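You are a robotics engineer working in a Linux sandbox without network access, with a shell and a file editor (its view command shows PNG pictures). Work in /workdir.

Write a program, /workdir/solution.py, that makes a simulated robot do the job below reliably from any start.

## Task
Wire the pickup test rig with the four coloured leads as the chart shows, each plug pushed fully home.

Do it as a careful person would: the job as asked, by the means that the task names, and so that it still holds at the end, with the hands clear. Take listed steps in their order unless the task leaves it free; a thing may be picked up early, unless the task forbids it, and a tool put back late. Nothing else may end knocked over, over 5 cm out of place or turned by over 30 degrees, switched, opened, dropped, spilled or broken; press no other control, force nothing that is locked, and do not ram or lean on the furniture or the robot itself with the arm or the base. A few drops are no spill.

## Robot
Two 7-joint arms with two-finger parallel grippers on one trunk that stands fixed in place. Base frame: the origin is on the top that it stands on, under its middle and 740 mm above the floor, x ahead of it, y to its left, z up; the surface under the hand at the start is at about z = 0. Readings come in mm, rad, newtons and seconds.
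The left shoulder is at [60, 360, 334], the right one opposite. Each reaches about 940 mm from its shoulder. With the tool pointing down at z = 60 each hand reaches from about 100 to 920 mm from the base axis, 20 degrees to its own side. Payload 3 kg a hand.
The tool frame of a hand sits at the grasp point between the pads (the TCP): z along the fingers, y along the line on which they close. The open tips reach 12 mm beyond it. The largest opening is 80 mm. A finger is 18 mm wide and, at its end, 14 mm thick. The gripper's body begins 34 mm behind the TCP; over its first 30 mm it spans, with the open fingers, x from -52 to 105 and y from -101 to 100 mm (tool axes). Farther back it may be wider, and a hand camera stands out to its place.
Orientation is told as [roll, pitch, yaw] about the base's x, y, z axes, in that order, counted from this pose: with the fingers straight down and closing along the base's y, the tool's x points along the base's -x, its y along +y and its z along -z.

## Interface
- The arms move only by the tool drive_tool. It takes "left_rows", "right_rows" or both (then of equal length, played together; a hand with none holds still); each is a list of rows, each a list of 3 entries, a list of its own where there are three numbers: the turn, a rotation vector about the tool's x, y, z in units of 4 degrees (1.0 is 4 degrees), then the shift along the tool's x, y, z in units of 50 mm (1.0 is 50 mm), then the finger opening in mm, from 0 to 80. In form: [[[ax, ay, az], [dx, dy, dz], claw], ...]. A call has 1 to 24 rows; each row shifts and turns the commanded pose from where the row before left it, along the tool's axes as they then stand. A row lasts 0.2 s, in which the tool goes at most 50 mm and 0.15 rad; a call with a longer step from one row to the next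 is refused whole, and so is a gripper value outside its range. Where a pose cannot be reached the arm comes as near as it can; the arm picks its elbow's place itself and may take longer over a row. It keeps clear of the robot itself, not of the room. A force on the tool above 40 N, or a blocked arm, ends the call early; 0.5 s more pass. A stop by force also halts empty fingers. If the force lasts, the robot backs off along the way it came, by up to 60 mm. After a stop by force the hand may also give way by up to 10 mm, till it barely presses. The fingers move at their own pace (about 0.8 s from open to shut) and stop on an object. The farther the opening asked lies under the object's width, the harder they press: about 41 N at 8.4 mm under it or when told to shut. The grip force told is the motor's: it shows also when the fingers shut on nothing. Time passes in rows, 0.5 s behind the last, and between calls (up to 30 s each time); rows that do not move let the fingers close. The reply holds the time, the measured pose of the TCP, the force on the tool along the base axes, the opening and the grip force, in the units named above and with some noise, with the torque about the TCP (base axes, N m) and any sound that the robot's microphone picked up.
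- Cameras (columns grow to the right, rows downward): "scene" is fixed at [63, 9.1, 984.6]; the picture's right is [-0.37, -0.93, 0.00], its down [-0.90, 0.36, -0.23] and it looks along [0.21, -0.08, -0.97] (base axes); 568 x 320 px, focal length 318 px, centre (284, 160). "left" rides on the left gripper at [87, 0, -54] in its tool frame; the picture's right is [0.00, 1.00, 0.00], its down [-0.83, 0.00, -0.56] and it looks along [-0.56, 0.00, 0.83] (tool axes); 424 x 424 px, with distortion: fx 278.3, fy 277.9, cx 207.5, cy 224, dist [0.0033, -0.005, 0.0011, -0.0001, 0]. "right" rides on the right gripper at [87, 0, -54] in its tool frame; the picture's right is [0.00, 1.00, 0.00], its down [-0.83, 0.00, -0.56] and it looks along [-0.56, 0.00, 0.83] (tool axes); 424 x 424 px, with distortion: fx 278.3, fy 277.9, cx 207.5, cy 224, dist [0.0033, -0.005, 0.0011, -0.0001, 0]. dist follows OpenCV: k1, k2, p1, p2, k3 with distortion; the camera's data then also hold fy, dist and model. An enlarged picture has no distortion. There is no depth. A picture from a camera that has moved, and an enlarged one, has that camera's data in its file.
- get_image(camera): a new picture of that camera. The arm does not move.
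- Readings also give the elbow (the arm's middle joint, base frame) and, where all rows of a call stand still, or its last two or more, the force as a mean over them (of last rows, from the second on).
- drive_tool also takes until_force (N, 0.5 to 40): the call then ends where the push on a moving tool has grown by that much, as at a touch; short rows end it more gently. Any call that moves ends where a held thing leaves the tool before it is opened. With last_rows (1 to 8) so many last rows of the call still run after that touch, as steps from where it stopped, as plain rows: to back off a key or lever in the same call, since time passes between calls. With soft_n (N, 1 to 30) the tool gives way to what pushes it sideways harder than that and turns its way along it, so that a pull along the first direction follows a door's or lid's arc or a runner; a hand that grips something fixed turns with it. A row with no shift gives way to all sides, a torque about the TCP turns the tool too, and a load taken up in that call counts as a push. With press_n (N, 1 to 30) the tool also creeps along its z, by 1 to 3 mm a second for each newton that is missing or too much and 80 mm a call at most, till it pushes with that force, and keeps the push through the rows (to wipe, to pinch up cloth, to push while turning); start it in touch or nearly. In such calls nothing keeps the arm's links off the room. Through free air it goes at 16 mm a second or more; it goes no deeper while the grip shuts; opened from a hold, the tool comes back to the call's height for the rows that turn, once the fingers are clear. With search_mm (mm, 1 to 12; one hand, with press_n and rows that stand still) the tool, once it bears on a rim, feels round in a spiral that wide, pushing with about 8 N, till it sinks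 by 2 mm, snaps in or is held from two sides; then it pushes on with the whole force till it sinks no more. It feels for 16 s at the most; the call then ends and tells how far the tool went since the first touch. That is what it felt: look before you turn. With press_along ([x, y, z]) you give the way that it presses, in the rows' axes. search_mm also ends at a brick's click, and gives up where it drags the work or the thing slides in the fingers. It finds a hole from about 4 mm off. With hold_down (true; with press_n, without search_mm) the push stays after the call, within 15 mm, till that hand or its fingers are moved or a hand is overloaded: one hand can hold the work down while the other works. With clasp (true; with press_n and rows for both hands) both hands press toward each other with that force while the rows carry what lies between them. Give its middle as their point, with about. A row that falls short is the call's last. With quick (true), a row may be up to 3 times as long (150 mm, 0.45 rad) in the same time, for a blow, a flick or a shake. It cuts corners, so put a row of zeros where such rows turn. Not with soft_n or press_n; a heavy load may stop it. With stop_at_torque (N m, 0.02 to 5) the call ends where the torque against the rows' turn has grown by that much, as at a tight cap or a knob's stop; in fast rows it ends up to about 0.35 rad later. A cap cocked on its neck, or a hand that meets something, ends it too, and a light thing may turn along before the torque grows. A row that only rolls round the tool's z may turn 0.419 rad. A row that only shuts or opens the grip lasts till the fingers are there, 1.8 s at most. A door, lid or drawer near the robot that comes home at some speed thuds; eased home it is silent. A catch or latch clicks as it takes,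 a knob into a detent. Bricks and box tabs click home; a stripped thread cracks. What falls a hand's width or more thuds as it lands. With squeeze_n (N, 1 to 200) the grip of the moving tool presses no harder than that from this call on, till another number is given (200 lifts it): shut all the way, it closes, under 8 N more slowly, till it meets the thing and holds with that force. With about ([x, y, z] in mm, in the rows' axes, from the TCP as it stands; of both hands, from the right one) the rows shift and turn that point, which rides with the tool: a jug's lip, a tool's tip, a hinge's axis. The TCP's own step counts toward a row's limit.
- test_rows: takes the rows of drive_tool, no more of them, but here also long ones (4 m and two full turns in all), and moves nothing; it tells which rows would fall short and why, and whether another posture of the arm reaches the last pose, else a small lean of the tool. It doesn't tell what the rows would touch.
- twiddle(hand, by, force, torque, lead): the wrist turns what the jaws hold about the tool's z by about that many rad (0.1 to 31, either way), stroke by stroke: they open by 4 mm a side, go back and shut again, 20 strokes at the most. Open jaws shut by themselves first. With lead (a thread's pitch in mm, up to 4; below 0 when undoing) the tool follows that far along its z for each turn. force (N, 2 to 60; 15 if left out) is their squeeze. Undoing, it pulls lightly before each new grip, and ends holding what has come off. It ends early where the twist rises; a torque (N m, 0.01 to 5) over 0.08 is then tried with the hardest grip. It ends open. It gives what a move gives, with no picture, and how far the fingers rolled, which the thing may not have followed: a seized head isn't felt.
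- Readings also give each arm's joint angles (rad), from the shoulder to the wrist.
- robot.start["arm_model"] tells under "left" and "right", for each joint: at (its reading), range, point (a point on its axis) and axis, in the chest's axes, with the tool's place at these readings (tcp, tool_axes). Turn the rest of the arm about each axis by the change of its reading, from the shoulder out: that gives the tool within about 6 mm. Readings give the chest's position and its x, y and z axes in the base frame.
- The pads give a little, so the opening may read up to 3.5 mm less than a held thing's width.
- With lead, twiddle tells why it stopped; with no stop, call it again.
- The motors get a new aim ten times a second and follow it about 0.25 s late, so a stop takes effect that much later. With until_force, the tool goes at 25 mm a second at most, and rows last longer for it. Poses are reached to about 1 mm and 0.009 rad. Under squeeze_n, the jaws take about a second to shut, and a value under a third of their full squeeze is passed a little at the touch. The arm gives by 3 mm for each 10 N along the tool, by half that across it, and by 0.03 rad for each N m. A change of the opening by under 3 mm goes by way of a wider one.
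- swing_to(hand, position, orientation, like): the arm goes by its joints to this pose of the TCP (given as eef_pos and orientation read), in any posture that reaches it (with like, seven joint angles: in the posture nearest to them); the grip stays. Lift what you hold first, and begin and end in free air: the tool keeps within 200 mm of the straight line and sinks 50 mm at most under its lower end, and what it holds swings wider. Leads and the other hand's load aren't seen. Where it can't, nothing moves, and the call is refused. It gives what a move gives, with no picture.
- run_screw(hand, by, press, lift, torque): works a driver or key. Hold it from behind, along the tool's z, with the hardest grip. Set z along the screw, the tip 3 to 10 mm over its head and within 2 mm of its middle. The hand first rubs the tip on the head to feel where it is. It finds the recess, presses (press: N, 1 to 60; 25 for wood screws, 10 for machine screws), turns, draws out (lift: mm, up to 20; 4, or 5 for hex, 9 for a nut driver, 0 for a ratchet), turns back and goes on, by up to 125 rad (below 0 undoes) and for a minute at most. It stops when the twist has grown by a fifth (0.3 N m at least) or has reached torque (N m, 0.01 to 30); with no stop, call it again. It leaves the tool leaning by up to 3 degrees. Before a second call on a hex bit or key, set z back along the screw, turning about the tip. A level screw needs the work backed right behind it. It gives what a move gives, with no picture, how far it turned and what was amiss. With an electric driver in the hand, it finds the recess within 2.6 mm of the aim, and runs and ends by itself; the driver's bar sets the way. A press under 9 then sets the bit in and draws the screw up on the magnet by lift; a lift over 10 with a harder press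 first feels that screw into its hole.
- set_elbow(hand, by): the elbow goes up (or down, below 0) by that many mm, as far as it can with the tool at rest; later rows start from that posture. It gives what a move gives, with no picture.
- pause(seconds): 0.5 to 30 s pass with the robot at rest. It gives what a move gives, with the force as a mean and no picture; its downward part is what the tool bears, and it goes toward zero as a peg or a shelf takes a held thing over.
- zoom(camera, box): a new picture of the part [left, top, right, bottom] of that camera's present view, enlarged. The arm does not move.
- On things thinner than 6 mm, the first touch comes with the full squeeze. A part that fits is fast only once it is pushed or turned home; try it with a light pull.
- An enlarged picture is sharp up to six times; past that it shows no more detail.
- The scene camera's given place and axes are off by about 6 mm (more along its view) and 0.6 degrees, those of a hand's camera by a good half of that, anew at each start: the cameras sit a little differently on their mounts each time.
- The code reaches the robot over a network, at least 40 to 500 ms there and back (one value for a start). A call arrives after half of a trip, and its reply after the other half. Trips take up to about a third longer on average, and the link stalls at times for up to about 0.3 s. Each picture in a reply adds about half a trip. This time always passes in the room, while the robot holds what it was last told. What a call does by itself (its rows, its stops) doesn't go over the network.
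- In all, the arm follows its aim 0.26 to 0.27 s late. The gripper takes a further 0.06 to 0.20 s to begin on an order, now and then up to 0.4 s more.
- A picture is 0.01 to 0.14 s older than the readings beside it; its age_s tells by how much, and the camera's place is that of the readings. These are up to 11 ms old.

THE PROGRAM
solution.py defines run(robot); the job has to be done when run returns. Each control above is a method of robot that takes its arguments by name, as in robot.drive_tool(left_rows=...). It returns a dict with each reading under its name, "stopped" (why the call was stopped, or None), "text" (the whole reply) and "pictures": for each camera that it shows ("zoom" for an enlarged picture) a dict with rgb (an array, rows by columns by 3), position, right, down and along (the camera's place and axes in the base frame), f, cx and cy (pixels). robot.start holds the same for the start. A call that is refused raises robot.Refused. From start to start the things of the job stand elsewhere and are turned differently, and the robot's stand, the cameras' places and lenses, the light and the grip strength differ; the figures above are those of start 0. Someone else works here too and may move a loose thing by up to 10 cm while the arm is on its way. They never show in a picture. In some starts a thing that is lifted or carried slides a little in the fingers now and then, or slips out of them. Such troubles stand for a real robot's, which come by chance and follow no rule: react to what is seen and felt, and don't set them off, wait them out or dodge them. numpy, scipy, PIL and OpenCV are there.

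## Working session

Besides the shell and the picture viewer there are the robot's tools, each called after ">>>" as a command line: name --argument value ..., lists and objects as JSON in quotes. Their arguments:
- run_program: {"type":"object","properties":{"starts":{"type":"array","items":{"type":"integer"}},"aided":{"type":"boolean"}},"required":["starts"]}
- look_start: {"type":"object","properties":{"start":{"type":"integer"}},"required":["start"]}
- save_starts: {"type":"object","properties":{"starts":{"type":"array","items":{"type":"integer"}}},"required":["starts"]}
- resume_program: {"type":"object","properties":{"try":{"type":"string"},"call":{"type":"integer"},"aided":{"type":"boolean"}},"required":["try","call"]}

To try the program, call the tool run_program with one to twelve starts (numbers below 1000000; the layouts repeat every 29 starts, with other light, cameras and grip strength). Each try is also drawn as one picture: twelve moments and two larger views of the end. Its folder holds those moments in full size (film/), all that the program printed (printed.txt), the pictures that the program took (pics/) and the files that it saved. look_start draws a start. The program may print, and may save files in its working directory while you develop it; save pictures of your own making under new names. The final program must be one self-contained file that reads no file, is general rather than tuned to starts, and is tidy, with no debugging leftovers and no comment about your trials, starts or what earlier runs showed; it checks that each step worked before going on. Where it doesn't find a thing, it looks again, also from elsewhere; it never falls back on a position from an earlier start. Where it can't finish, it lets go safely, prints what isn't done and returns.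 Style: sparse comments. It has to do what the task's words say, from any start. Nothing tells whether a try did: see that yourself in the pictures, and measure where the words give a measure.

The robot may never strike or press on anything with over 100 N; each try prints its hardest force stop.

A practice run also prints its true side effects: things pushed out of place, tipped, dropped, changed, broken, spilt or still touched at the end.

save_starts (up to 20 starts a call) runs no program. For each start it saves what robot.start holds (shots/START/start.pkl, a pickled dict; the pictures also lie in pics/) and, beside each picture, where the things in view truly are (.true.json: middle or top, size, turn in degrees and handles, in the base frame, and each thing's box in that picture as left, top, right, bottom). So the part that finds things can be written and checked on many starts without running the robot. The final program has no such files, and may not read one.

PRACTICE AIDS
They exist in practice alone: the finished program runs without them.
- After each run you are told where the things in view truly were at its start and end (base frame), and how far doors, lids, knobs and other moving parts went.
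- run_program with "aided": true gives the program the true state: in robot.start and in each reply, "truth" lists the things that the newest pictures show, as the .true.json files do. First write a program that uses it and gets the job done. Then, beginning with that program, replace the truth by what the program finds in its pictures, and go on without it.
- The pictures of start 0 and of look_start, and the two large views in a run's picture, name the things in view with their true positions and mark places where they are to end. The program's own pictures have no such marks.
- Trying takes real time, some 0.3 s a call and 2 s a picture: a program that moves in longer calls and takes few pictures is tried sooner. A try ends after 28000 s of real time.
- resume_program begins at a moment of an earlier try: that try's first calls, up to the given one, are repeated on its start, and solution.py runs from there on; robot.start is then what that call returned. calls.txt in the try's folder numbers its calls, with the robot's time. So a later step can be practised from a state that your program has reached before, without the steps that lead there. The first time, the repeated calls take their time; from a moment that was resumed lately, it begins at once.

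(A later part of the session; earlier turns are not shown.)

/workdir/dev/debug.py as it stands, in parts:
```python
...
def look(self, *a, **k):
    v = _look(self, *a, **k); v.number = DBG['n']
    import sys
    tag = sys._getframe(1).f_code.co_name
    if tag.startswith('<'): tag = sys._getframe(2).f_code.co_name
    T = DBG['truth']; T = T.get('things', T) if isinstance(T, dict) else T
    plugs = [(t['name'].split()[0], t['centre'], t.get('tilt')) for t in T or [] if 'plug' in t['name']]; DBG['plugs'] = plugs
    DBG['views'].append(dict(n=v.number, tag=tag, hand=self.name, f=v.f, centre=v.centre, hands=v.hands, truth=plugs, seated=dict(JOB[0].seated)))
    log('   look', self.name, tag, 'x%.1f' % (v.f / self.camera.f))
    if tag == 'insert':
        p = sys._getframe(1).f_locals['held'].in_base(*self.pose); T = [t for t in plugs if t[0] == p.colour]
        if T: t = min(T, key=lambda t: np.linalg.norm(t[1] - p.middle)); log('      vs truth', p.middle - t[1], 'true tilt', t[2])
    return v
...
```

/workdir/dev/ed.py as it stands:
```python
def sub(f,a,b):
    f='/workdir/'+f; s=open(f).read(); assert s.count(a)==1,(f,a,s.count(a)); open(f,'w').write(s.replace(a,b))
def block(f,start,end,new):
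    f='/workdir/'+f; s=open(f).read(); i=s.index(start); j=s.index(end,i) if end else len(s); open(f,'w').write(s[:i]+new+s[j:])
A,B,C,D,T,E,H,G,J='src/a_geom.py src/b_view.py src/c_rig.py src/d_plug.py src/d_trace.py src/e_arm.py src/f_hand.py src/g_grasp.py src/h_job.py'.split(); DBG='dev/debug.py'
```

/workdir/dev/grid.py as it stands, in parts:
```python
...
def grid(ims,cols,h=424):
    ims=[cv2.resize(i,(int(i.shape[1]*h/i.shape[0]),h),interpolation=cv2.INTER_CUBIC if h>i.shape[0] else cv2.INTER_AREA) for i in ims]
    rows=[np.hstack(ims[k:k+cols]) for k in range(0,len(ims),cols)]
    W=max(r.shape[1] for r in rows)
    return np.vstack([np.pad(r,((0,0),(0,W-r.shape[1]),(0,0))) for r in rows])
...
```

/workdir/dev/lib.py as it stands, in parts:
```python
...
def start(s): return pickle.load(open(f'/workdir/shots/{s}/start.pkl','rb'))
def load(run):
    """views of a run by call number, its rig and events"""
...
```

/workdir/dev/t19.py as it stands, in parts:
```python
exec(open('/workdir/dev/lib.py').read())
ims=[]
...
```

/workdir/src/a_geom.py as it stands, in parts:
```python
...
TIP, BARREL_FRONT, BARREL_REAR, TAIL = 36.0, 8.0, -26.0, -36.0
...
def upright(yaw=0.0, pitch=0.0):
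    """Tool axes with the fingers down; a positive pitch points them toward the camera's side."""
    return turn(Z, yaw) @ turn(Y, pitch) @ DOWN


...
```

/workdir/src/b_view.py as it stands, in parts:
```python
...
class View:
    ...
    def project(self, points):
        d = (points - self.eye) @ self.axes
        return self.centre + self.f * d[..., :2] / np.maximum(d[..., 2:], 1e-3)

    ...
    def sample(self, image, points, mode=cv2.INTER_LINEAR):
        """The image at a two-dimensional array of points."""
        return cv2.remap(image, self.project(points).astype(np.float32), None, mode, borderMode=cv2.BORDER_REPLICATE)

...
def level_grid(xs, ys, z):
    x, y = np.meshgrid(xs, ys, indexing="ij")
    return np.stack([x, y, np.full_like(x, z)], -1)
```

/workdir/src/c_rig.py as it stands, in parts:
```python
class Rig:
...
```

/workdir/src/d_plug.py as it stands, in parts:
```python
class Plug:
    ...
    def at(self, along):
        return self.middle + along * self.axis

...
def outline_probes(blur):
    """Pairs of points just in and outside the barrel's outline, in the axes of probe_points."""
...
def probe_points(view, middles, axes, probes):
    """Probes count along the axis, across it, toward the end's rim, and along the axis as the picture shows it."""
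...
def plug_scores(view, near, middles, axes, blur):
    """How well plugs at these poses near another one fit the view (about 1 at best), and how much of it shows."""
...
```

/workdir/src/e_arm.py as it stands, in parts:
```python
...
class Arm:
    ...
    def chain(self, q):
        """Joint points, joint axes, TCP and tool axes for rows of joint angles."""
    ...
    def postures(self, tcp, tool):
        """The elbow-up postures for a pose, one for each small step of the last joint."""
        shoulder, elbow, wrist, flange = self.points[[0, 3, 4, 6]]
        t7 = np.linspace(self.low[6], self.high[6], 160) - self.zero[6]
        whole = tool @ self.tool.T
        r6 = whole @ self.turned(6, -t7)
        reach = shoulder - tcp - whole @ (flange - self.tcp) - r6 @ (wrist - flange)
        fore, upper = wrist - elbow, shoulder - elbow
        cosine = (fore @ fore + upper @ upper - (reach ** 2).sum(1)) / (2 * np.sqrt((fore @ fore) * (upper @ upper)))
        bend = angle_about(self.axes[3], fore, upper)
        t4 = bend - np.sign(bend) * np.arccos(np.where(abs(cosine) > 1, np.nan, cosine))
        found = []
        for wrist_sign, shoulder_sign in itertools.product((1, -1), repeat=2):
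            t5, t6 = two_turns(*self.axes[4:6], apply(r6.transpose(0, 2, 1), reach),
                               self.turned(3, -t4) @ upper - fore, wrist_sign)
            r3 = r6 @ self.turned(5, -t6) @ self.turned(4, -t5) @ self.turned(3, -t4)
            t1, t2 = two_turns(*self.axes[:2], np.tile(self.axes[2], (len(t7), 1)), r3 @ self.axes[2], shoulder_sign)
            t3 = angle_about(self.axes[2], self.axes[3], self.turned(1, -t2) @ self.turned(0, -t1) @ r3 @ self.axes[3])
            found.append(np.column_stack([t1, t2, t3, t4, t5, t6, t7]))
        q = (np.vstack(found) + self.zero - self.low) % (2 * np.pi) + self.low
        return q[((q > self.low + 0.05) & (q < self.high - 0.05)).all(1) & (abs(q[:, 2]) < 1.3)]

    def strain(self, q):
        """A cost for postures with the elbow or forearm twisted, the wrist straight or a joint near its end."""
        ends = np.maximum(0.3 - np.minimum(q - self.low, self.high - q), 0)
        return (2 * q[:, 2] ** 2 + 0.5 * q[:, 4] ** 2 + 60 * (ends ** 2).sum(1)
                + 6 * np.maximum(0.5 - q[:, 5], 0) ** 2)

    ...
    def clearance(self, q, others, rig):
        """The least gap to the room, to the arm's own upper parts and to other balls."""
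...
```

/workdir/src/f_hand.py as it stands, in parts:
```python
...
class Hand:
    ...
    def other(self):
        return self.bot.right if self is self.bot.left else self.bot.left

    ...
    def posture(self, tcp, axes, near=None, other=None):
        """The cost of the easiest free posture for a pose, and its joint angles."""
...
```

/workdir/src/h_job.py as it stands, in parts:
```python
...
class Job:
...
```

View /workdir/v/all.png

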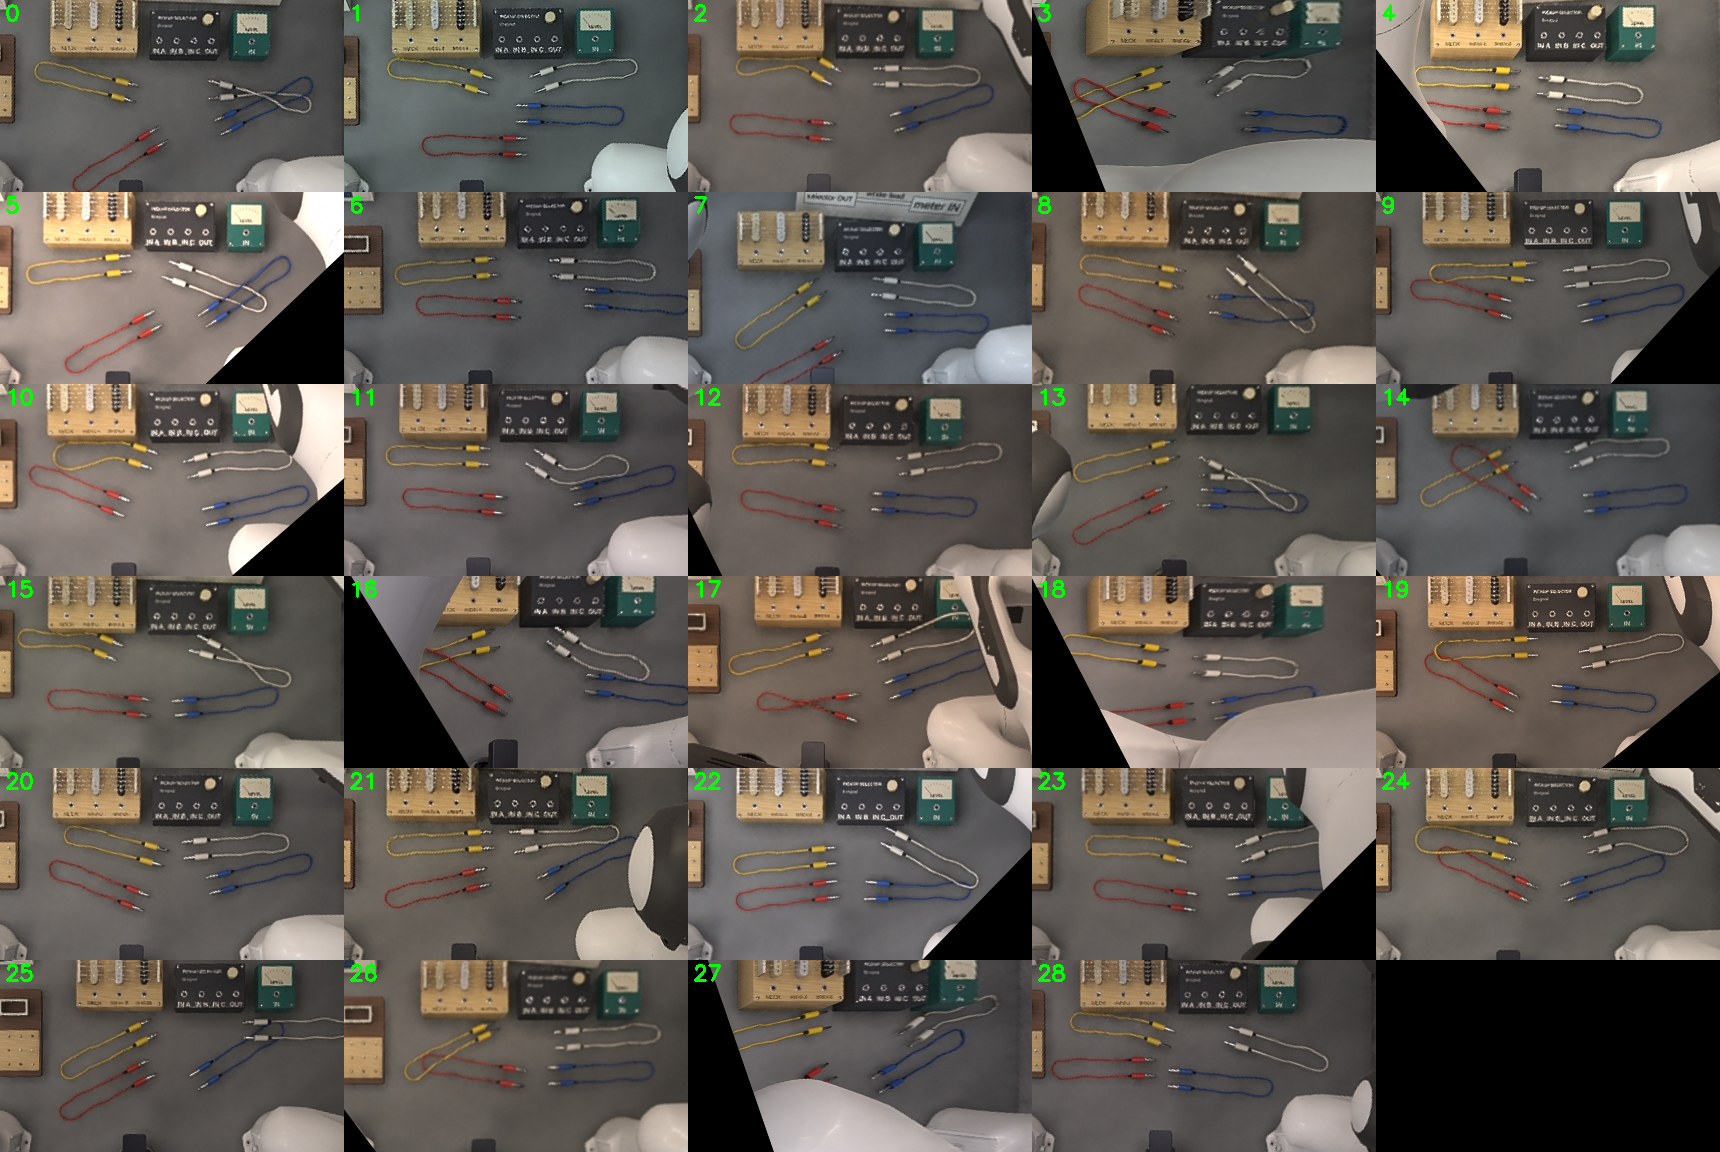

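```bash
cd /workdir && head -c 1500 runs/022_start17/calls.txt; echo; grep -rn "hardest press" runs/*/printed.txt runs/*/log.txt runs/*/calls.txt 2>/dev/null | head -5 | cut -c1-250; python3 - <<'E'
import json,glob
f=sorted(glob.glob('/workdir/shots/0/pics/*scene.true.json'))[0]
d=json.load(open(f)); T=d.get('things',d) if isinstance(d,dict) else d
for t in T:
    if 'red' in t['name']: print(t)
E
ls runs/022_start17/film runs/022_start17/pics | head -30
```

```text
1 1.4 s drive_tool
2 5.9 s swing_to
3 7.1 s drive_tool
4 10.9 s swing_to
5 15.3 s swing_to
6 15.8 s zoom
7 19.1 s swing_to
8 19.5 s zoom
9 22.1 s swing_to
10 22.6 s zoom
11 25.3 s swing_to
12 25.8 s zoom
13 28.9 s swing_to
14 29.4 s zoom
15 30.1 s zoom
16 34.5 s swing_to
17 35.0 s zoom
18 38.2 s swing_to
19 38.7 s zoom
20 39.4 s zoom
21 40.1 s zoom
22 42.8 s swing_to
23 43.2 s zoom
24 45.5 s swing_to
25 45.9 s zoom
26 48.6 s swing_to
27 49.0 s zoom
28 51.8 s swing_to
29 52.2 s zoom
30 52.9 s zoom
31 57.3 s zoom
32 58.0 s zoom
33 59.9 s zoom
34 60.6 s zoom
35 61.6 s zoom
36 62.3 s zoom
37 67.3 s swing_to
38 67.8 s zoom
39 71.5 s drive_tool
40 73.0 s swing_to
41 75.0 s drive_tool
42 76.7 s drive_tool
43 78.0 s drive_tool
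44 79.8 s drive_tool
45 82.6 s swing_to
46 85.2 s swing_to
47 86.8 s drive_tool
48 88.2 s swing_to
49 90.8 s drive_tool
50 92.4 s drive_tool
51 94.0 s drive_tool
52 95.8 s drive_tool
53 101.0 s swing_to
54 102.8 s drive_tool
55 106.4 s swing_to
56 106.8 s zoom
57 108.4 s swing_to
58 109.7 s swing_to
59 112.0 s drive_tool
60 115.8 s drive_tool
61 117.6 s drive_tool
62 118.8 s drive_tool
63 120.1 s swing_to
64 122.1 s drive_tool
65 126.1 s swing_to
66 127.9 s drive_tool
67 128.4 s zoom
68 129.1 s zoom
69 131.0 s zoom
70 131.7 s zoom
71 132.8 s zoom
72 133.5 s zoom
73 134.6 s zoom
74 135.3 s zoom
75 136.4 s zoom
76 137.1 s zoom
77 138.1 s zoom
78 138.8 s zoom
79 139.9 s zoom
80 140.7 s zoom
81 141.8 s zoom
82 142.4 s zoom
83 148.0 s swing_to
84 148.5 s zoom
85 152
runs/012_start0/log.txt:142:156 251.2      . r 12  [283.3  43.3 165.9] F [-0.3 -0.3 -0.5] g 4.8 q [-0.7  0.9  1.4  2.8  0.  -0.  -0.8] right joints allow a turn about the tool's z of: [3.84, -3.84] the right forearm leant on something, up to 75 N har
runs/012_start0/log.txt:145:157 252.0      . l 1  [420.  329.3 499.9] F [ 0.3 -0.3 -0.1] g 29.8 q [ 0.1 -0.6 -0.   2.2 -0.   1.5 -1.8] left joints allow a turn about the tool's z of: [3.142, -5.236] hardest press of base, trunk or arm so far: 43 N st
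runs/012_start0/log.txt:146:158 253.2      . r 1  [283.1  43.3 165.9] F [-0.3 -0.2  0.5] g 30.1 q [-0.7  0.9  1.4  2.8  0.  -0.  -0.8] right joints allow a turn about the tool's z of: [3.84, -3.84] heard: thud hardest press of base, trunk or arm so f
runs/012_start0/log.txt:147:159 255.0      . r 12  [285.5  46.2 181.7] F [ 0.4 -0.1 -0.4] g 30.1 q [-0.7  0.8  1.5  2.8  0.   0.  -0.8] right joints allow a turn about the tool's z of: [3.84, -3.84] the right forearm leant on something, up to 110 N h
runs/012_start0/log.txt:148:160 258.4      . r 0 {'hand': 'right', 'position': [420.0, -330.0, 500.0]} [ 420.  -329.6  500.4] F [-0.5 -0.3 -0.2] g 30.1 q [ 0.1 -0.6 -0.   2.2 -0.   1.5 -1.8] hardest press of base, trunk or arm so far: 43 N stops so f
{'name': 'red patch lead', 'centre': [102.0, 62.0, 3.0], 'corners': [[43.0, 124.0, 2.0], [138.0, -35.0, 7.0], [172.0, -14.0, 7.0], [68.0, 143.0, 2.0]], 'top_z': 7.0, 'box': [240, 200, 288, 258]}
{'name': 'red jack plug', 'centre': [156.0, -63.0, 7.0], 'size': [14.0, 14.0, 72.0], 'yaw': -141.0, 'tilt': 90, 'foot_top_z': [0.0, 14.0], 'box': [286, 189, 302, 208]}
{'name': 'red jack plug', 'centre': [190.0, -42.0, 7.0], 'size': [14.0, 14.0, 72.0], 'yaw': 9.0, 'tilt': 90, 'foot_top_z': [0.0, 14.0], 'box': [276, 182, 291, 201]}
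runs/022_start17/film:
00_0s.png
01_29s.png
02_52s.png
03_91s.png
04_126s.png
05_161s.png
06_203s.png
07_260s.png
08_340s.png
09_477s.png
10_592s.png
11_717s.png

runs/022_start17/pics:
000_left.json
000_left.png
000_right.json
000_right.png
000_scene.json
000_scene.png
008_zoom.json
008_zoom.png
010_zoom.json
010_zoom.png
013_zoom.json
013_zoom.png
015_zoom.json
015_zoom.png
018_zoom.json
```

```bash
cd /workdir && python3 - <<'E'
exec(open('dev/lib.py').read())
ims=[]
for s in (0,8,13,16,17,21):
    V,rig,E=load(f'022_start{s}')
    ks=[k for k in V if V[k].meta['tag']=='step'][-2:]
    for k in ks:
        im=V[k].rgb[...,::-1].copy(); cv2.putText(im,f'{s}:{k}',(5,20),0,0.7,(0,255,0),2); ims.append(im)
cv2.imwrite('v/t.png',grid(ims,4,400))
E
```

```text
(no output)
```

View /workdir/v/t.png

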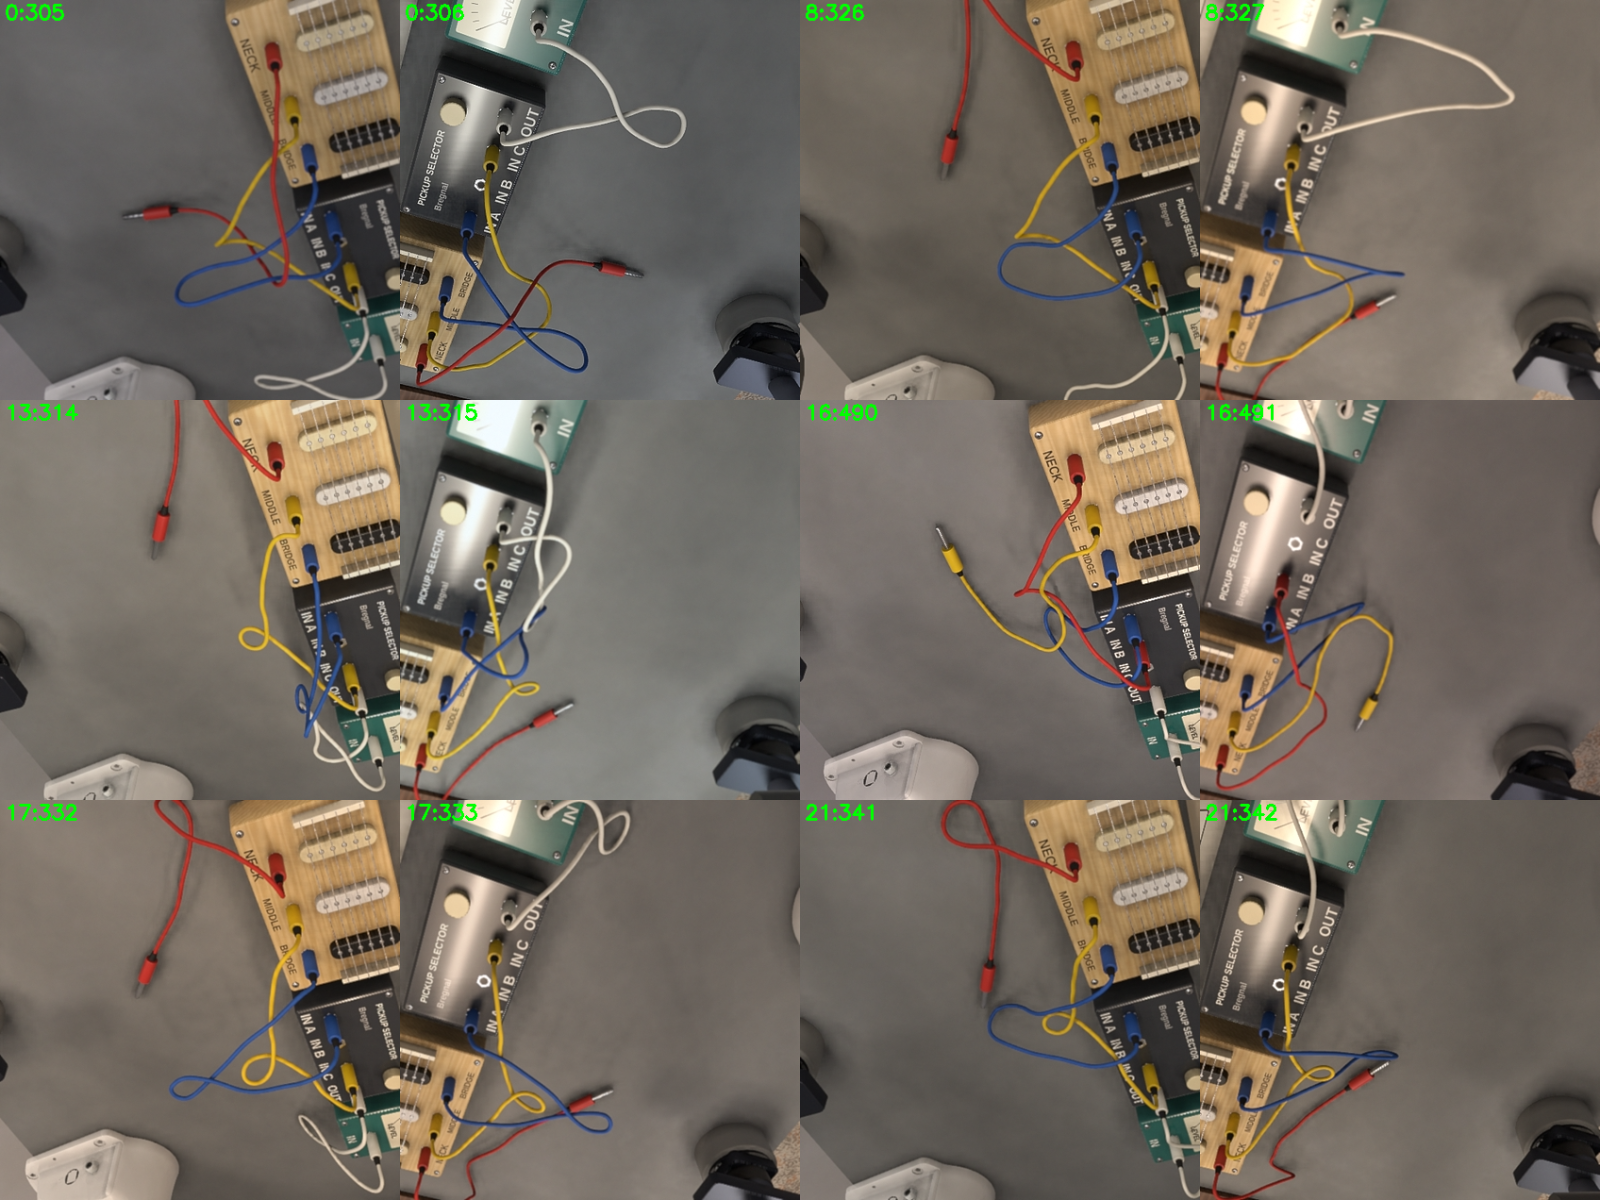

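```bash
cd /workdir && python3 - <<'E'
exec(open('dev/lib.py').read())
ims=[]
for s in (13,17):
    V,rig,E=load(f'022_start{s}')
    for k in [k for k in V if V[k].meta['tag']=='insert'][2:4]:
        im=V[k].rgb[...,::-1].copy(); ims.append(im)
    for k in [k for k in V if V[k].meta['tag']=='pick'][2:4]:
        v=V[k]
        t=min([t for t in v.meta['truth'] if t[0]=='yellow'],key=lambda t:np.linalg.norm(np.array(t[1])[:2]-v.tcp[:2]))
        g=level_grid(t[1][0]+np.arange(-50,50,.25),t[1][1]+np.arange(-50,50,.25),7.)
        ims.append(v.sample(v.rgb,g,cv2.INTER_CUBIC)[...,::-1].copy())
cv2.imwrite('v/t.png',grid(ims,4,400))
E
```

```text
(no output)
```

View /workdir/v/t.png

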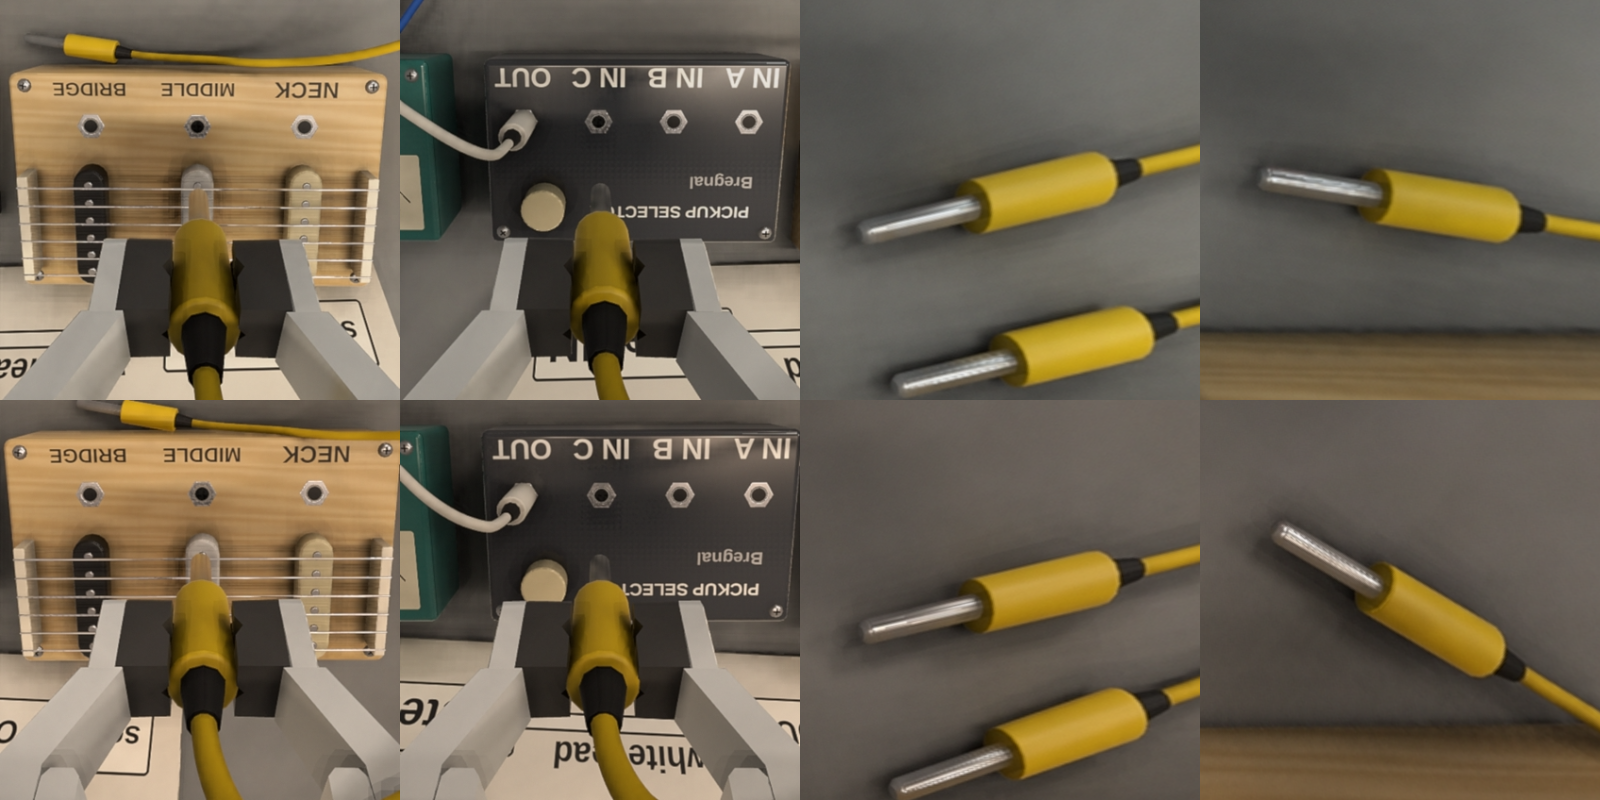

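```bash
cd /workdir && f(){ awk -v a=$2 -v b=$3 '$1>=a && $1<=b' runs/022_start$1/log.txt | sed 's/swing err \[[^]]*\]/sw/' | grep -v '   look' | cut -c1-200; }; f 13 319 325; echo ...; f 2 315 333; echo ...; f 8 44 53 | head -12;  grep -h "vs truth" runs/022_start*/log.txt | cut -c17- | awk '{printf "%s; ", $0}' | sed 's/vs truth//g; s/true tilt//g; s/  */ /g'
```

```text
319 548.4    plan <red [263.9  76.2   7. ] [-0.544 -0.839  0.   ] 0.88> <G right [250.9  56.1  12.8] (-1, 20.0, array([ 0. ,  0. , 57.1]), 0.8)> 0.0s
319 548.4 > come_down [<G right [250.9  56.1  12.8] (-1, 20.0, array([ 0. ,  0. , 57.1]), 0.8)>]
320 551.0      . r 1  [249.6  55.8 117.6] F [-0.4  1.  -0.4] g 20.2 q [ 1.1  0.1  0.   2.5 -0.   0.5  0.1]
321 552.4      . r 0 sw [250.7  56.1  30.1] F [-0.2  0.4 -0.3] g 20.2 q [ 1.1  0.4  0.   2.5 -0.   0.2  0.2]
322 554.1      . r 5 {'until_force': 4} [251.2  55.3  12.2] F [ 0.6 -0.5  3.4] g 19.8 q [ 1.1  0.5  0.   2.5 -0.   0.2  0.2]
323 555.3      . r 1  [251.2  55.7  12.2] F [ 0.9  0.8 -0.8] g 5.1 q [ 1.1  0.5  0.   2.5 -0.   0.2  0.2] stopped in row 1 (right hand): the force on the tool passed its limit at 40 N (the readings ar
323 555.3 < pick <red [-24.2   0.    5.2] [1. 0. 0.] 0.88>
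323 555.3 > lift [right 125 [410.  150.1  87. ]]
324 556.4      . r 2  [251.6  55.6  32.3] F [ 0.8  0.1 -0.4] g 5.1 q [ 1.1  0.4  0.   2.5 -0.   0.2  0.2]
325 558.0      . r 4  [251.3  56.2 124.3] F [0.5 0.4 0. ] g 5.1 q [ 1.1  0.1  0.   2.5 -0.   0.5  0.1]
325 558.0 > hand_over [right <red [-24.2   0.    5.2] [1. 0. 0.] 0.88> -26.6 [410.  150.1  87. ]]
...
316 575.7 < find [[<blue [ 281.8 -267.3    7. ] [-0.875  0.483  0.   ] 0.73> [v311 v312]]]
316 575.7       truth [([285.0, -268.0, 8.0], 82), ([410.0, -67.0, 51.0], 0)]
316 575.7    plan <blue [ 281.8 -267.3    7. ] [-0.875  0.483  0.   ] 0.73> <G left [ 260.8 -255.7   12.8] (-1, 20.0, array([  0. ,   0. , -28.9]), 2.1)> 0.1s
316 575.7 > wire [<G left [ 260.8 -255.7   12.8] (-1, 20.0, array([  0. ,   0. , -28.9]), 2.1)>]
316 575.7 > pick [<G left [ 260.8 -255.7   12.8] (-1, 20.0, array([  0. ,   0. , -28.9]), 2.1)>]
317 585.1      . l 0 sw [ 261.1 -255.7  117.7] F [ 0.5 -1.1 -0.9] g 79.8 q [ 1.3  0.6 -0.   1.8  0.   0.7  0.7]
318 585.1    plan <blue [ 282.2 -265.4    7. ] [-0.86   0.511  0.   ] 0.30> <G left [ 261.6 -253.1   12.8] (-1, 20.0, array([  0. ,   0. , -30.7]), 0.6)> 0.0s
318 585.1 > come_down [<G left [ 261.6 -253.1   12.8] (-1, 20.0, array([  0. ,   0. , -30.7]), 0.6)>]
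319 587.9      . l 1  [ 260.8 -255.9  117.7] F [ 0.8  0.  -0.2] g 20.6 q [ 1.3  0.6 -0.   1.8  0.   0.7  0.7]
320 589.1      . l 0 sw [ 261.6 -253.2   29.8] F [-0.1 -0.7 -0.2] g 20.6 q [ 1.3  0.7 -0.   1.8  0.   0.6  0.7]
321 591.0      . l 5 {'until_force': 4} [ 262.3 -253.1   13.6] F [-0.2  0.2 -0.6] g 20.6 q [ 1.3  0.8 -0.   1.8  0.   0.6  0.7]
322 592.4      . l 1  [ 262.3 -253.1   13.8] F [-0.7  0.2  0.1] g 5.0 q [ 1.3  0.8 -0.   1.8  0.   0.6  0.7]
322 592.4 < pick <blue [-23.4  -0.    6.8] [ 1.    -0.     0.002] 0.30>
322 592.4 > lift [left 125 [409.9 -67.2  87. ]]
323 593.5      . l 2  [ 262.1 -252.9   33.1] F [-0.5  1.  -0.2] g 5.0 q [ 1.3  0.7 -0.   1.8  0.   0.6  0.7]
324 595.1      . l 4  [ 279.5 -228.4  124. ] F [-0.3 -0.6 -0.4] g 5.0 q [ 1.2  0.5 -0.   1.9  0.   0.7  0.7]
324 595.1 > hand_over [left <blue [-23.4  -0.    6.8] [ 1.    -0.     0.002] 0.30> -113.0 [409.9 -67.2  87. ]]
325 597.0      . l 0 sw [ 280.7 -100.3  210.1] F [ 1.1 -2.1 -0.5] g 5.0 q [ 1.3  0.2 -0.   2.2 -0.7  1.   1.1]
326 599.4      . r 0 sw [ 376.6 -141.4  241.4] F [-0.6 -0.2 -1. ] g 79.5 q [ 0.3  0.2 -0.1  2.1  0.6  1.8 -1.6]
327 601.2      . r 1  [ 377.1 -141.2  241.4] F [-0.2 -0.3  0.1] g 38.6 q [ 0.3  0.2 -0.1  2.1  0.6  1.8 -1.6]
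328 602.3      . r 0 sw [ 350.8 -133.7  229.7] F [0.1 0.1 0.4] g 38.6 q [ 0.4  0.2 -0.   2.2  0.6  1.8 -1.6]
329 604.3      . r 8 {'until_force': 8} [ 334.8 -129.5  222.1] F [ 0.6 -1.  -0.9] g 38.6 q [ 0.4  0.2 -0.   2.3  0.6  1.7 -1.6] stopped in row 6 (right hand): the force on the tool changed by as much 
330 605.3      . r 1  [ 334.9 -129.4  222.4] F [ 0.1  0.1 -0.2] g 38.7 q [ 0.4  0.2 -0.   2.3  0.6  1.7 -1.6]
331 606.8      . r 4  [ 405.5 -150.   253.3] F [-0.3  0.8 -0.1] g 38.5 q [ 0.3  0.3 -0.1  2.   0.5  1.9 -1.6]
331 606.8 !! hand_over the plug was not handed over
333 606.8 !! wire the plug was not handed over
333 606.8 > recover []
...
 44  63.4      . l 0 sw [ 323.4 -170.8   30.5] F [ 0.6 -0.3 -0.2] g 19.9 q [ 1.1  0.6  0.   2.  -0.   0.5 -1.1]
 45  65.1      . l 5 {'until_force': 4} [ 322.9 -171.1   12.4] F [-1.3  0.2  0.5] g 19.9 q [ 1.1  0.7  0.   2.  -0.   0.5 -1.1]
 46  66.2      . l 1  [ 322.9 -171.1   12.4] F [-0.5 -0.9  0.1] g 5.3 q [ 1.1  0.7  0.   2.  -0.   0.5 -1.1]
 46  66.2 < pick <white [-23.5   0.    5.3] [1.    0.    0.004] 0.92>
 46  66.2 > lift [left 125 None]
 47  67.3      . l 2  [ 324.2 -171.    32.2] F [-1.  -0.2 -0.4] g 5.3 q [ 1.1  0.6  0.   2.  -0.   0.5 -1.1]
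 48  68.8      . l 4  [ 321.9 -170.9  124.8] F [ 0.1 -0.1 -0.4] g 5.3 q [ 1.1  0.4  0.1  2.1 -0.   0.7 -1.1]
 48  68.8 > hand_over [left <white [-23.5   0.    5.3] [1.    0.    0.004] 0.92> -229.1 None]
 49  72.8      . l 0 sw [ 279.5 -249.8  209.8] F [0.4 0.2 0. ] g 5.3 q [ 1.4  0.4 -0.1  1.8 -0.4  0.9  1. ]
 49  72.8      . REFUSED swing_to [ 379.3 -284.2  239.1] [-0.   0.3  0.1  2.1  0.2  1.9 -1.5] it found no way there; nothing moved
 50  74.7      . r 0 sw [ 422.2 -306.9  353.4] F [ 1.  -0.2  0.3] g 80.1 q [ 0.  -0.2  0.   2.2  0.1  1.7 -1.7]
 50  74.7      . REFUSED swing_to [ 379.3 -284.2  239.1] [-0.   0.3  0.1  2.1  0.2  1.9 -1.5] it found no way there; nothing moved
 [-0.7 -0.5 -0.6] 1; [ 0.3 -0.1 1.1] 1; [-0.1 0.5 1.1] 1; [0.8 0.1 1.3] 1; [0.6 0. 0.7] 1; [0.7 0.2 1. ] 1; [-0.1 0.3 1.9] 0; [ 0.6 -0.2 1.4] 1; [-0.8 -0.3 0.9] 0; [ 1. -0.1 3.1] 0; [ 0.8 -0.2 1. ] 1; [1.1 0.3 1. ] 0; [0.5 0.1 1. ] 1; [-1. 0.1 1.9] 4; [ 0.2 -0.1 2.3] 0; [ 0.8 -0. 2.1] 1; [-0.2 -0.6 1.3] 1; [0.7 0.2 1.9] 0; [-0.8 -0.1 1.3] 3; [-0.3 0.3 1. ] 0; [ 0.5 -0.4 0.8] 0; [ 0.9 -0.2 2.2] 0; [1.1 0.4 1.7] 0; [ 0. -0.4 2. ] 1; [0.9 0.3 0.9] 1; [ 0.8 -0.5 -1.1] 1; [ 0.4 -0.2 1.9] 1; [0.8 0.2 0.6] 1; [-0.7 0.2 1.9] 1; [-0.2 -0.1 2.1] 0; [ 0.4 -0.3 2.5] 1; [-0.2 0.1 1.9] 0; [-0.1 0.4 1.6] 1; [-0.6 -0.5 -1.3] 1; [0.4 0.2 2. ] 1; [-0.2 -0.4 0.2] 0; [ 0.1 -0.5 1.2] 0; [-0.1 -0.3 0.5] 0; [-0.1 0.1 1.8] 0; [0.6 0.1 0.7] 1; [ 0.1 -0.7 1.8] 1; [0.3 0. 1.2] 1; [ 0. 0.3 -0.2] 0; [-0.5 -0.3 0.8] 1; [-0.1 -0.5 0.7] 1; [0.2 0.4 1. ] 1; [-0.4 -0.2 1.1] 1; [-0.4 -0.2 0.9] 0; [-0. -0.6 -1.7] 1; [0. 0.6 1.3] 1; [-0.2 0. 1.6] 0; [ 0.6 -0.4 1.2] 0; [ 0.5 -0.3 -0.7] 1; [-0.5 -0.5 1.6] 1; [0.4 0.2 1.6] 0; [ 0.3 0.2 -0.9] 1; [-0.3 0.3 1. ] 0; [0.4 0.1 1.4] 1; [ 0.3 -0.5 1.4] 0; [0.8 0.2 1.3] 1; [ 0.2 -0.4 1.2] 1; [ 1.2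 -0.2 1.7] 1; 
```

```bash
cd /workdir && ls runs/022_start2/pics | grep -E 'left|right' | grep png; python3 - <<'E'
exec(open('dev/lib.py').read())
fs=[f for f in sorted(glob.glob('runs/022_start2/pics/*_left.png')+glob.glob('runs/022_start2/pics/*_right.png')) if '000_' not in f][:2]
cv2.imwrite('v/t.png',grid([cv2.imread(f) for f in fs],2,424))
E
```

```text
000_left.png
000_right.png
376_left.png
377_right.png
515_left.png
516_right.png
```

View /workdir/v/t.png

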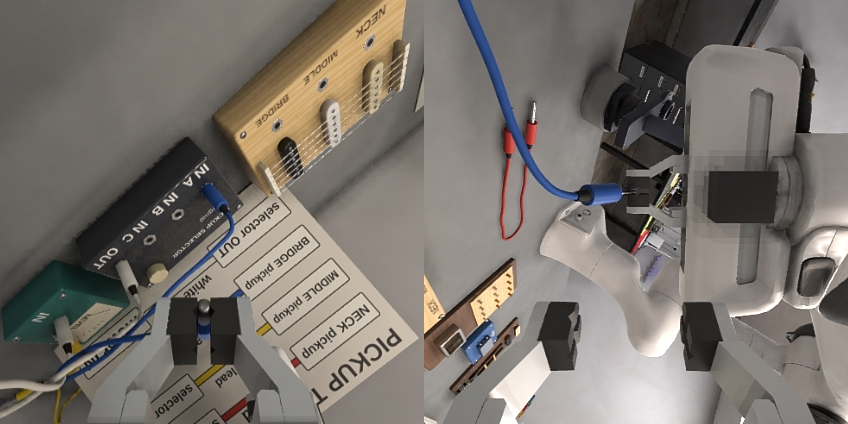

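```bash
cd /workdir
cat >> dev/lib.py <<'E'
def fake_job(s, rig):
    """a Job with both hands parked, for offline planning tests"""
    class R: pass
    r=R(); r.start=dict(start(s)); job=Job(r); bot=job.bot; bot.rig=rig
    for h in bot.hands:
        q=h.arm.postures(*h.parking); q=q[h.arm.strain(q).argmin()]
        bot.reading[h.name+'_joint angles']=q; bot.reading[h.name+'_eef_pos']=h.parking[0]
    return job
E
python3 - <<'E'
exec(open('dev/lib.py').read())
for s,rig in ((7,Rig(360,-70,0)),(0,Rig(410,-70,0)),(1,Rig(410,-120,0))):
    job=fake_job(s,rig)
    for h in job.bot.hands:
        for z in (222,197,135,70):
            print(s,h.name,z,np.array([h.posture(rig.sockets[k]*[1,1,0]+z*Z,upright(0,23))[0] for k in range(8)]))
job=fake_job(7,Rig(360,-70,0)); h=job.bot.right
q=h.arm.postures(np.array([360,-67,197.]),upright(0,23)); print(len(q)); c=h.arm.strain(q); q=q[np.argsort(c)[:60:6]]; print(q, h.clearance(q))
E
grep -E '^ ?23[0-3] ' runs/022_start7/log.txt | cut -c1-170
```

```text
7 left 222 [0.04 0.06 0.04 0.07 0.06 0.06 0.06 0.08]
7 left 197 [0.03 0.25 0.28 0.06 0.06 0.06 0.06 0.06]
7 left 135 [0.59 0.05 0.06 0.07 0.07 0.07 0.07 0.06]
7 left 70 [0.05 0.07 0.07 0.08 0.08 0.07 0.07 0.06]
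7 right 222 [0.06 0.06 0.05 0.22 0.03 0.03 0.03 0.01]
7 right 197 [0.06 0.07 0.08  inf 0.17 0.03 0.02 0.  ]
7 right 135 [0.07 0.07 0.07 0.06 0.07 0.77 0.05 0.04]
7 right 70 [0.07 0.08 0.08 0.07 0.06 0.05 0.05 0.01]
0 left 222 [0.11 0.56 0.04 0.05 0.05 0.05 0.05 0.24]
0 left 197 [0.31 0.09 0.08 0.05 0.06 0.05 0.05 0.05]
0 left 135 [0.02 0.04 0.06 0.05 0.06 0.05 0.06 0.06]
0 left 70 [0.03 0.05 0.06 0.06 0.06 0.06 0.06 0.05]
0 right 222 [0.05 0.05 0.04 0.25 2.9  0.08 0.08 0.  ]
0 right 197 [0.05 0.05 0.05 0.04 0.38 0.42 0.03 0.02]
0 right 135 [0.05 0.05 0.05 0.04 0.05 0.03 0.06 0.59]
0 right 70 [0.06 0.06 0.06 0.05 0.05 0.03 0.03 0.01]
1 left 222 [1.18 0.12 0.05 0.05 0.06 0.05 0.05  inf]
1 left 197 [0.04 0.04 0.05 0.05 0.05 0.05 0.05  inf]
1 left 135 [0.03 0.04 0.05 0.05 0.06 0.05 0.06  inf]
1 left 70 [0.04 0.05 0.06 0.06 0.06 0.06 0.05  inf]
1 right 222 [0.06 0.06 0.05 1.94 0.03 0.01 0.01 0.01]
1 right 197 [0.05 0.04 0.04 0.21 1.27 0.06 0.01 0.01]
1 right 135 [0.05 0.05 0.05 0.04 0.05 0.02 0.11 1.01]
1 right 70 [0.06 0.06 0.05 0.04 0.04 0.02 0.02 0.  ]
0
[] []
230 378.9      . r 4  [ 340.1 -136.7  241. ] F [-0.3 -0.8 -0.3] g 13.3 q [ 0.4  0.2 -0.   2.2  0.5  1.9 -1.4]
231 381.9      . l 0 swing err [-0.6  0.1  0.2] [458.  182.2 403.9] F [0.8 0.6 0. ] g 36.1 q [ 0.5 -0.4  0.   2.3 -0.2  1.3 -0.4]
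232 384.8      . l 0 swing err [-0.3 -0.1 -0.3] [419.7 329.9 499.7] F [ 0.4 -0.4 -0.5] g 36.1 q [ 0.  -0.6  0.   2.2  0.   1.5 -1.9]
233 386.0      . l 1  [419.8 329.9 499.7] F [ 0.   0.2 -0.2] g 79.4 q [ 0.  -0.6  0.   2.2  0.   1.5 -1.9]
233 386.0 < hand_over <blue [-7.1 -0.  16.1] [-0.393  0.     0.92 ] 0.91>
233 386.0 > insert [right <blue [-7.1 -0.  16.1] [-0.393  0.     0.92 ] 0.91> 3 None]
233 386.0 !! insert the right arm cannot reach [360. -67. 197.]
```

```bash
cd /workdir && cp -r src src_022 && python3 - <<'E'
exec(open('dev/ed.py').read())
sub(E,'''        q = (np.vstack(found) + self.zero - self.low) % (2 * np.pi) + self.low
''','''        q = np.vstack(found) + self.zero
        # With the upper arm upright, the first and third joints stand in for each other.
        erect = (abs(q[:, 1]) < 0.15) & (abs(q[:, 1] * np.sin(q[:, 2])) < 0.03)
        q[erect, :3] = np.column_stack([q[:, 0] + q[:, 2], q[:, 1] * np.cos(q[:, 2]), 0 * q[:, 2]])[erect]
        q = (q - self.low) % (2 * np.pi) + self.low
''')
E
python3 - <<'E'
exec(open('/workdir/dev/lib.py').read())
for s,rig in ((7,Rig(360,-70,0)),(1,Rig(410,-120,0))):
    job=fake_job(s,rig)
    for h in job.bot.hands:
        for z in (222,197,70):
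            R=[h.posture(rig.sockets[k]*[1,1,0]+z*Z,upright(0,23)) for k in range(8)]
            print(s,h.name,z,np.array([r[0] for r in R]), max(np.linalg.norm(h.arm.chain(r[1][None])[2][0]-rig.sockets[k]*[1,1,0]-z*Z) for k,r in enumerate(R) if r[1] is not None).round(1))
L,R=job.bot.hands
for p,yaw in (((300,-380,620),110),((420,-330,620),110),((420,-330,560),110),((330,-360,560),110),((260,-380,560),90)):
    c,q=R.posture(np.array(p,float),upright(yaw))
    if q is None: print(p,'no'); continue
    print(p,c.round(2),q,R.clearance(q[None]),[L.posture(rig.sockets[7]*[1,1,0]+z*Z,upright(0,23),other=q)[0] for z in (222,135,70)])
c,q=L.posture(rig.sockets[7]*[1,1,0]+70*Z,upright(0,23),other=R.posture(np.array([420,-330,620.]),upright(110))[1]); print(q)
E
```

```text
7 left 222 [0.04 0.03 0.04 0.07 0.06 0.06 0.06 0.08] 1.4
7 left 197 [0.02 0.04 0.04 0.06 0.06 0.06 0.06 0.06] 2.9
7 left 70 [0.05 0.07 0.07 0.08 0.08 0.07 0.07 0.06] 0.0
7 right 222 [0.06 0.06 0.05 0.03 0.03 0.03 0.03 0.01] 2.0
7 right 197 [0.06 0.07 0.08 0.04 0.03 0.02 0.02 0.  ] 2.9
7 right 70 [0.07 0.08 0.08 0.07 0.06 0.05 0.05 0.01] 1.0
1 left 222 [0.03 0.03 0.05 0.05 0.06 0.05 0.05  inf] 2.1
1 left 197 [0.03 0.04 0.05 0.05 0.05 0.05 0.05  inf] 0.6
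1 left 70 [0.04 0.05 0.06 0.06 0.06 0.06 0.05  inf] 0.0
1 right 222 [0.06 0.06 0.04 0.02 0.02 0.01 0.01 0.01] 2.1
1 right 197 [0.05 0.04 0.04 0.03 0.02 0.01 0.01 0.  ] 4.8
1 right 70 [0.06 0.06 0.05 0.04 0.04 0.02 0.02 0.  ] 0.0
(300, -380, 620) 0.0 [-0.06 -0.82 -0.01  2.02 -0.01  1.94 -1.99] [31.68] [inf, inf, inf]
(420, -330, 620) 0.0 [ 0.05 -0.5   0.02  1.82  0.01  1.82 -1.85] [46.56] [inf, inf, inf]
(420, -330, 560) 0.0 [ 0.06 -0.57  0.02  2.03  0.01  1.68 -1.85] [44.96] [inf, inf, inf]
(330, -360, 560) 0.0 [ 0.   -0.83 -0.    2.2  -0.    1.78 -1.92] [48.84] [inf, inf, inf]
(260, -380, 560) 0.0 [-0.1  -1.02 -0.    2.28 -0.    1.89 -1.67] [26.01] [inf, inf, inf]
None
```

```bash
cd /workdir && cat > dev/t20.py <<'E'
exec(open('/workdir/dev/lib.py').read())
import collections
R=collections.defaultdict(list); N=collections.defaultdict(list)
W={"white": (7, 6), "yellow": (1, 5), "blue": (3, 2), "red": (0, 4)}
hs=np.arange(-4,26.1,0.25)
for s in (0,2,7,8,13,16,17,21):
    V,rig,E=load(f'022_start{s}')
    ks=[k for k in V if V[k].meta['tag']=='step']
    for a,b in zip(ks[::2],ks[1::2]):
        for col,kk in W.items():
            for k in kk:
                home=Plug(col,rig.sockets[k]*[1,1,0]+51*Z,-Z)
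                T=[t for t in V[a].meta['truth']+V[b].meta['truth'] if t[0]==col and np.linalg.norm(np.array(t[1])-home.middle)<3]
                fits=[plug_scores(v,home,home.middle+hs[:,None]*Z,np.tile(-Z,(len(hs),1)),1.2) for v in (V[a],V[b])]
                sh=sum(f[1] for f in fits)
                if sh<1.2: continue
                sc=sum(f[0] for f in fits)/sh
                (R if T else N)[k].append((hs[sc.argmax()],sc.max()))
for k in range(8):
    if R[k]: a=np.array(R[k]); print(k,len(a),'h',np.percentile(a[:,0],[0,10,50,90,100]),'score',np.percentile(a[:,1],[0,10,50]),'absent',np.percentile(np.array(N[k])[:,1],[50,90,100]) if N[k] else '')
E
python3 dev/t20.py
```

```text
0 15 h [-4. -4. -4. -4. -4.] score [0.45 0.46 0.49] absent [-0.11 -0.09 -0.09]
1 48 h [-4. -4. -4. -4. -4.] score [0.39 0.44 0.51] absent [-0.16 -0.16 -0.14]
2 26 h [-4. -4. -4. -4. -4.] score [0.44 0.46 0.5 ] absent [-0.07 -0.07 -0.06]
3 37 h [-4. -4. -4. -4. -4.] score [0.32 0.42 0.55] absent [-0.07 -0.03 -0.01]
4 7 h [-4. -4. -4. -4. -4.] score [0.38 0.4  0.46] absent [-0.09 -0.06 -0.02]
5 29 h [-4. -4. -4. -4. -4.] score [0.36 0.4  0.44] absent [-0.11 -0.05 -0.02]
6 75 h [-4.   -4.   -4.   -2.85 19.  ] score [0.13 0.23 0.34] absent [0.08 0.12 0.15]
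7 75 h [-4.   -4.   -4.   -3.75 -2.75] score [0.19 0.24 0.33] absent [0.11 0.17 0.22]
```

```bash
cd /workdir && python3 - <<'E'
exec(open('/workdir/dev/lib.py').read())
V,rig,E=load('022_start17')
ks=[k for k in V if V[k].meta['tag']=='step'][-2:]
ims=[]
for kk in ks:
    v=V[kk]
    for k in (1,3,5,6):
        col=v.meta['seated'][k]; home=Plug(col,rig.sockets[k]*[1,1,0]+51*Z,-Z)
        c=v.project(home.at(-9)); S=4
        M=np.array([[S,0,160-S*c[0]],[0,S,160-S*c[1]]]); im=cv2.warpAffine(v.rgb[...,::-1].copy(),M,(320,320),flags=cv2.INTER_CUBIC)
        a,b=outline_probes(0)
        for x in v.project(probe_points(v,home.middle[None],home.axis[None],np.vstack([a,[[TAIL,0,0,0]]]))[0]): cv2.circle(im,tuple(np.round((x-c)*S+160).astype(int)),2,(0,255,0),-1)
        ims.append(im)
cv2.imwrite('v/t.png',grid(ims,4,320)); print(v.rgb.shape,v.f)
E
```

```text
(424, 424, 3) 568.9
```

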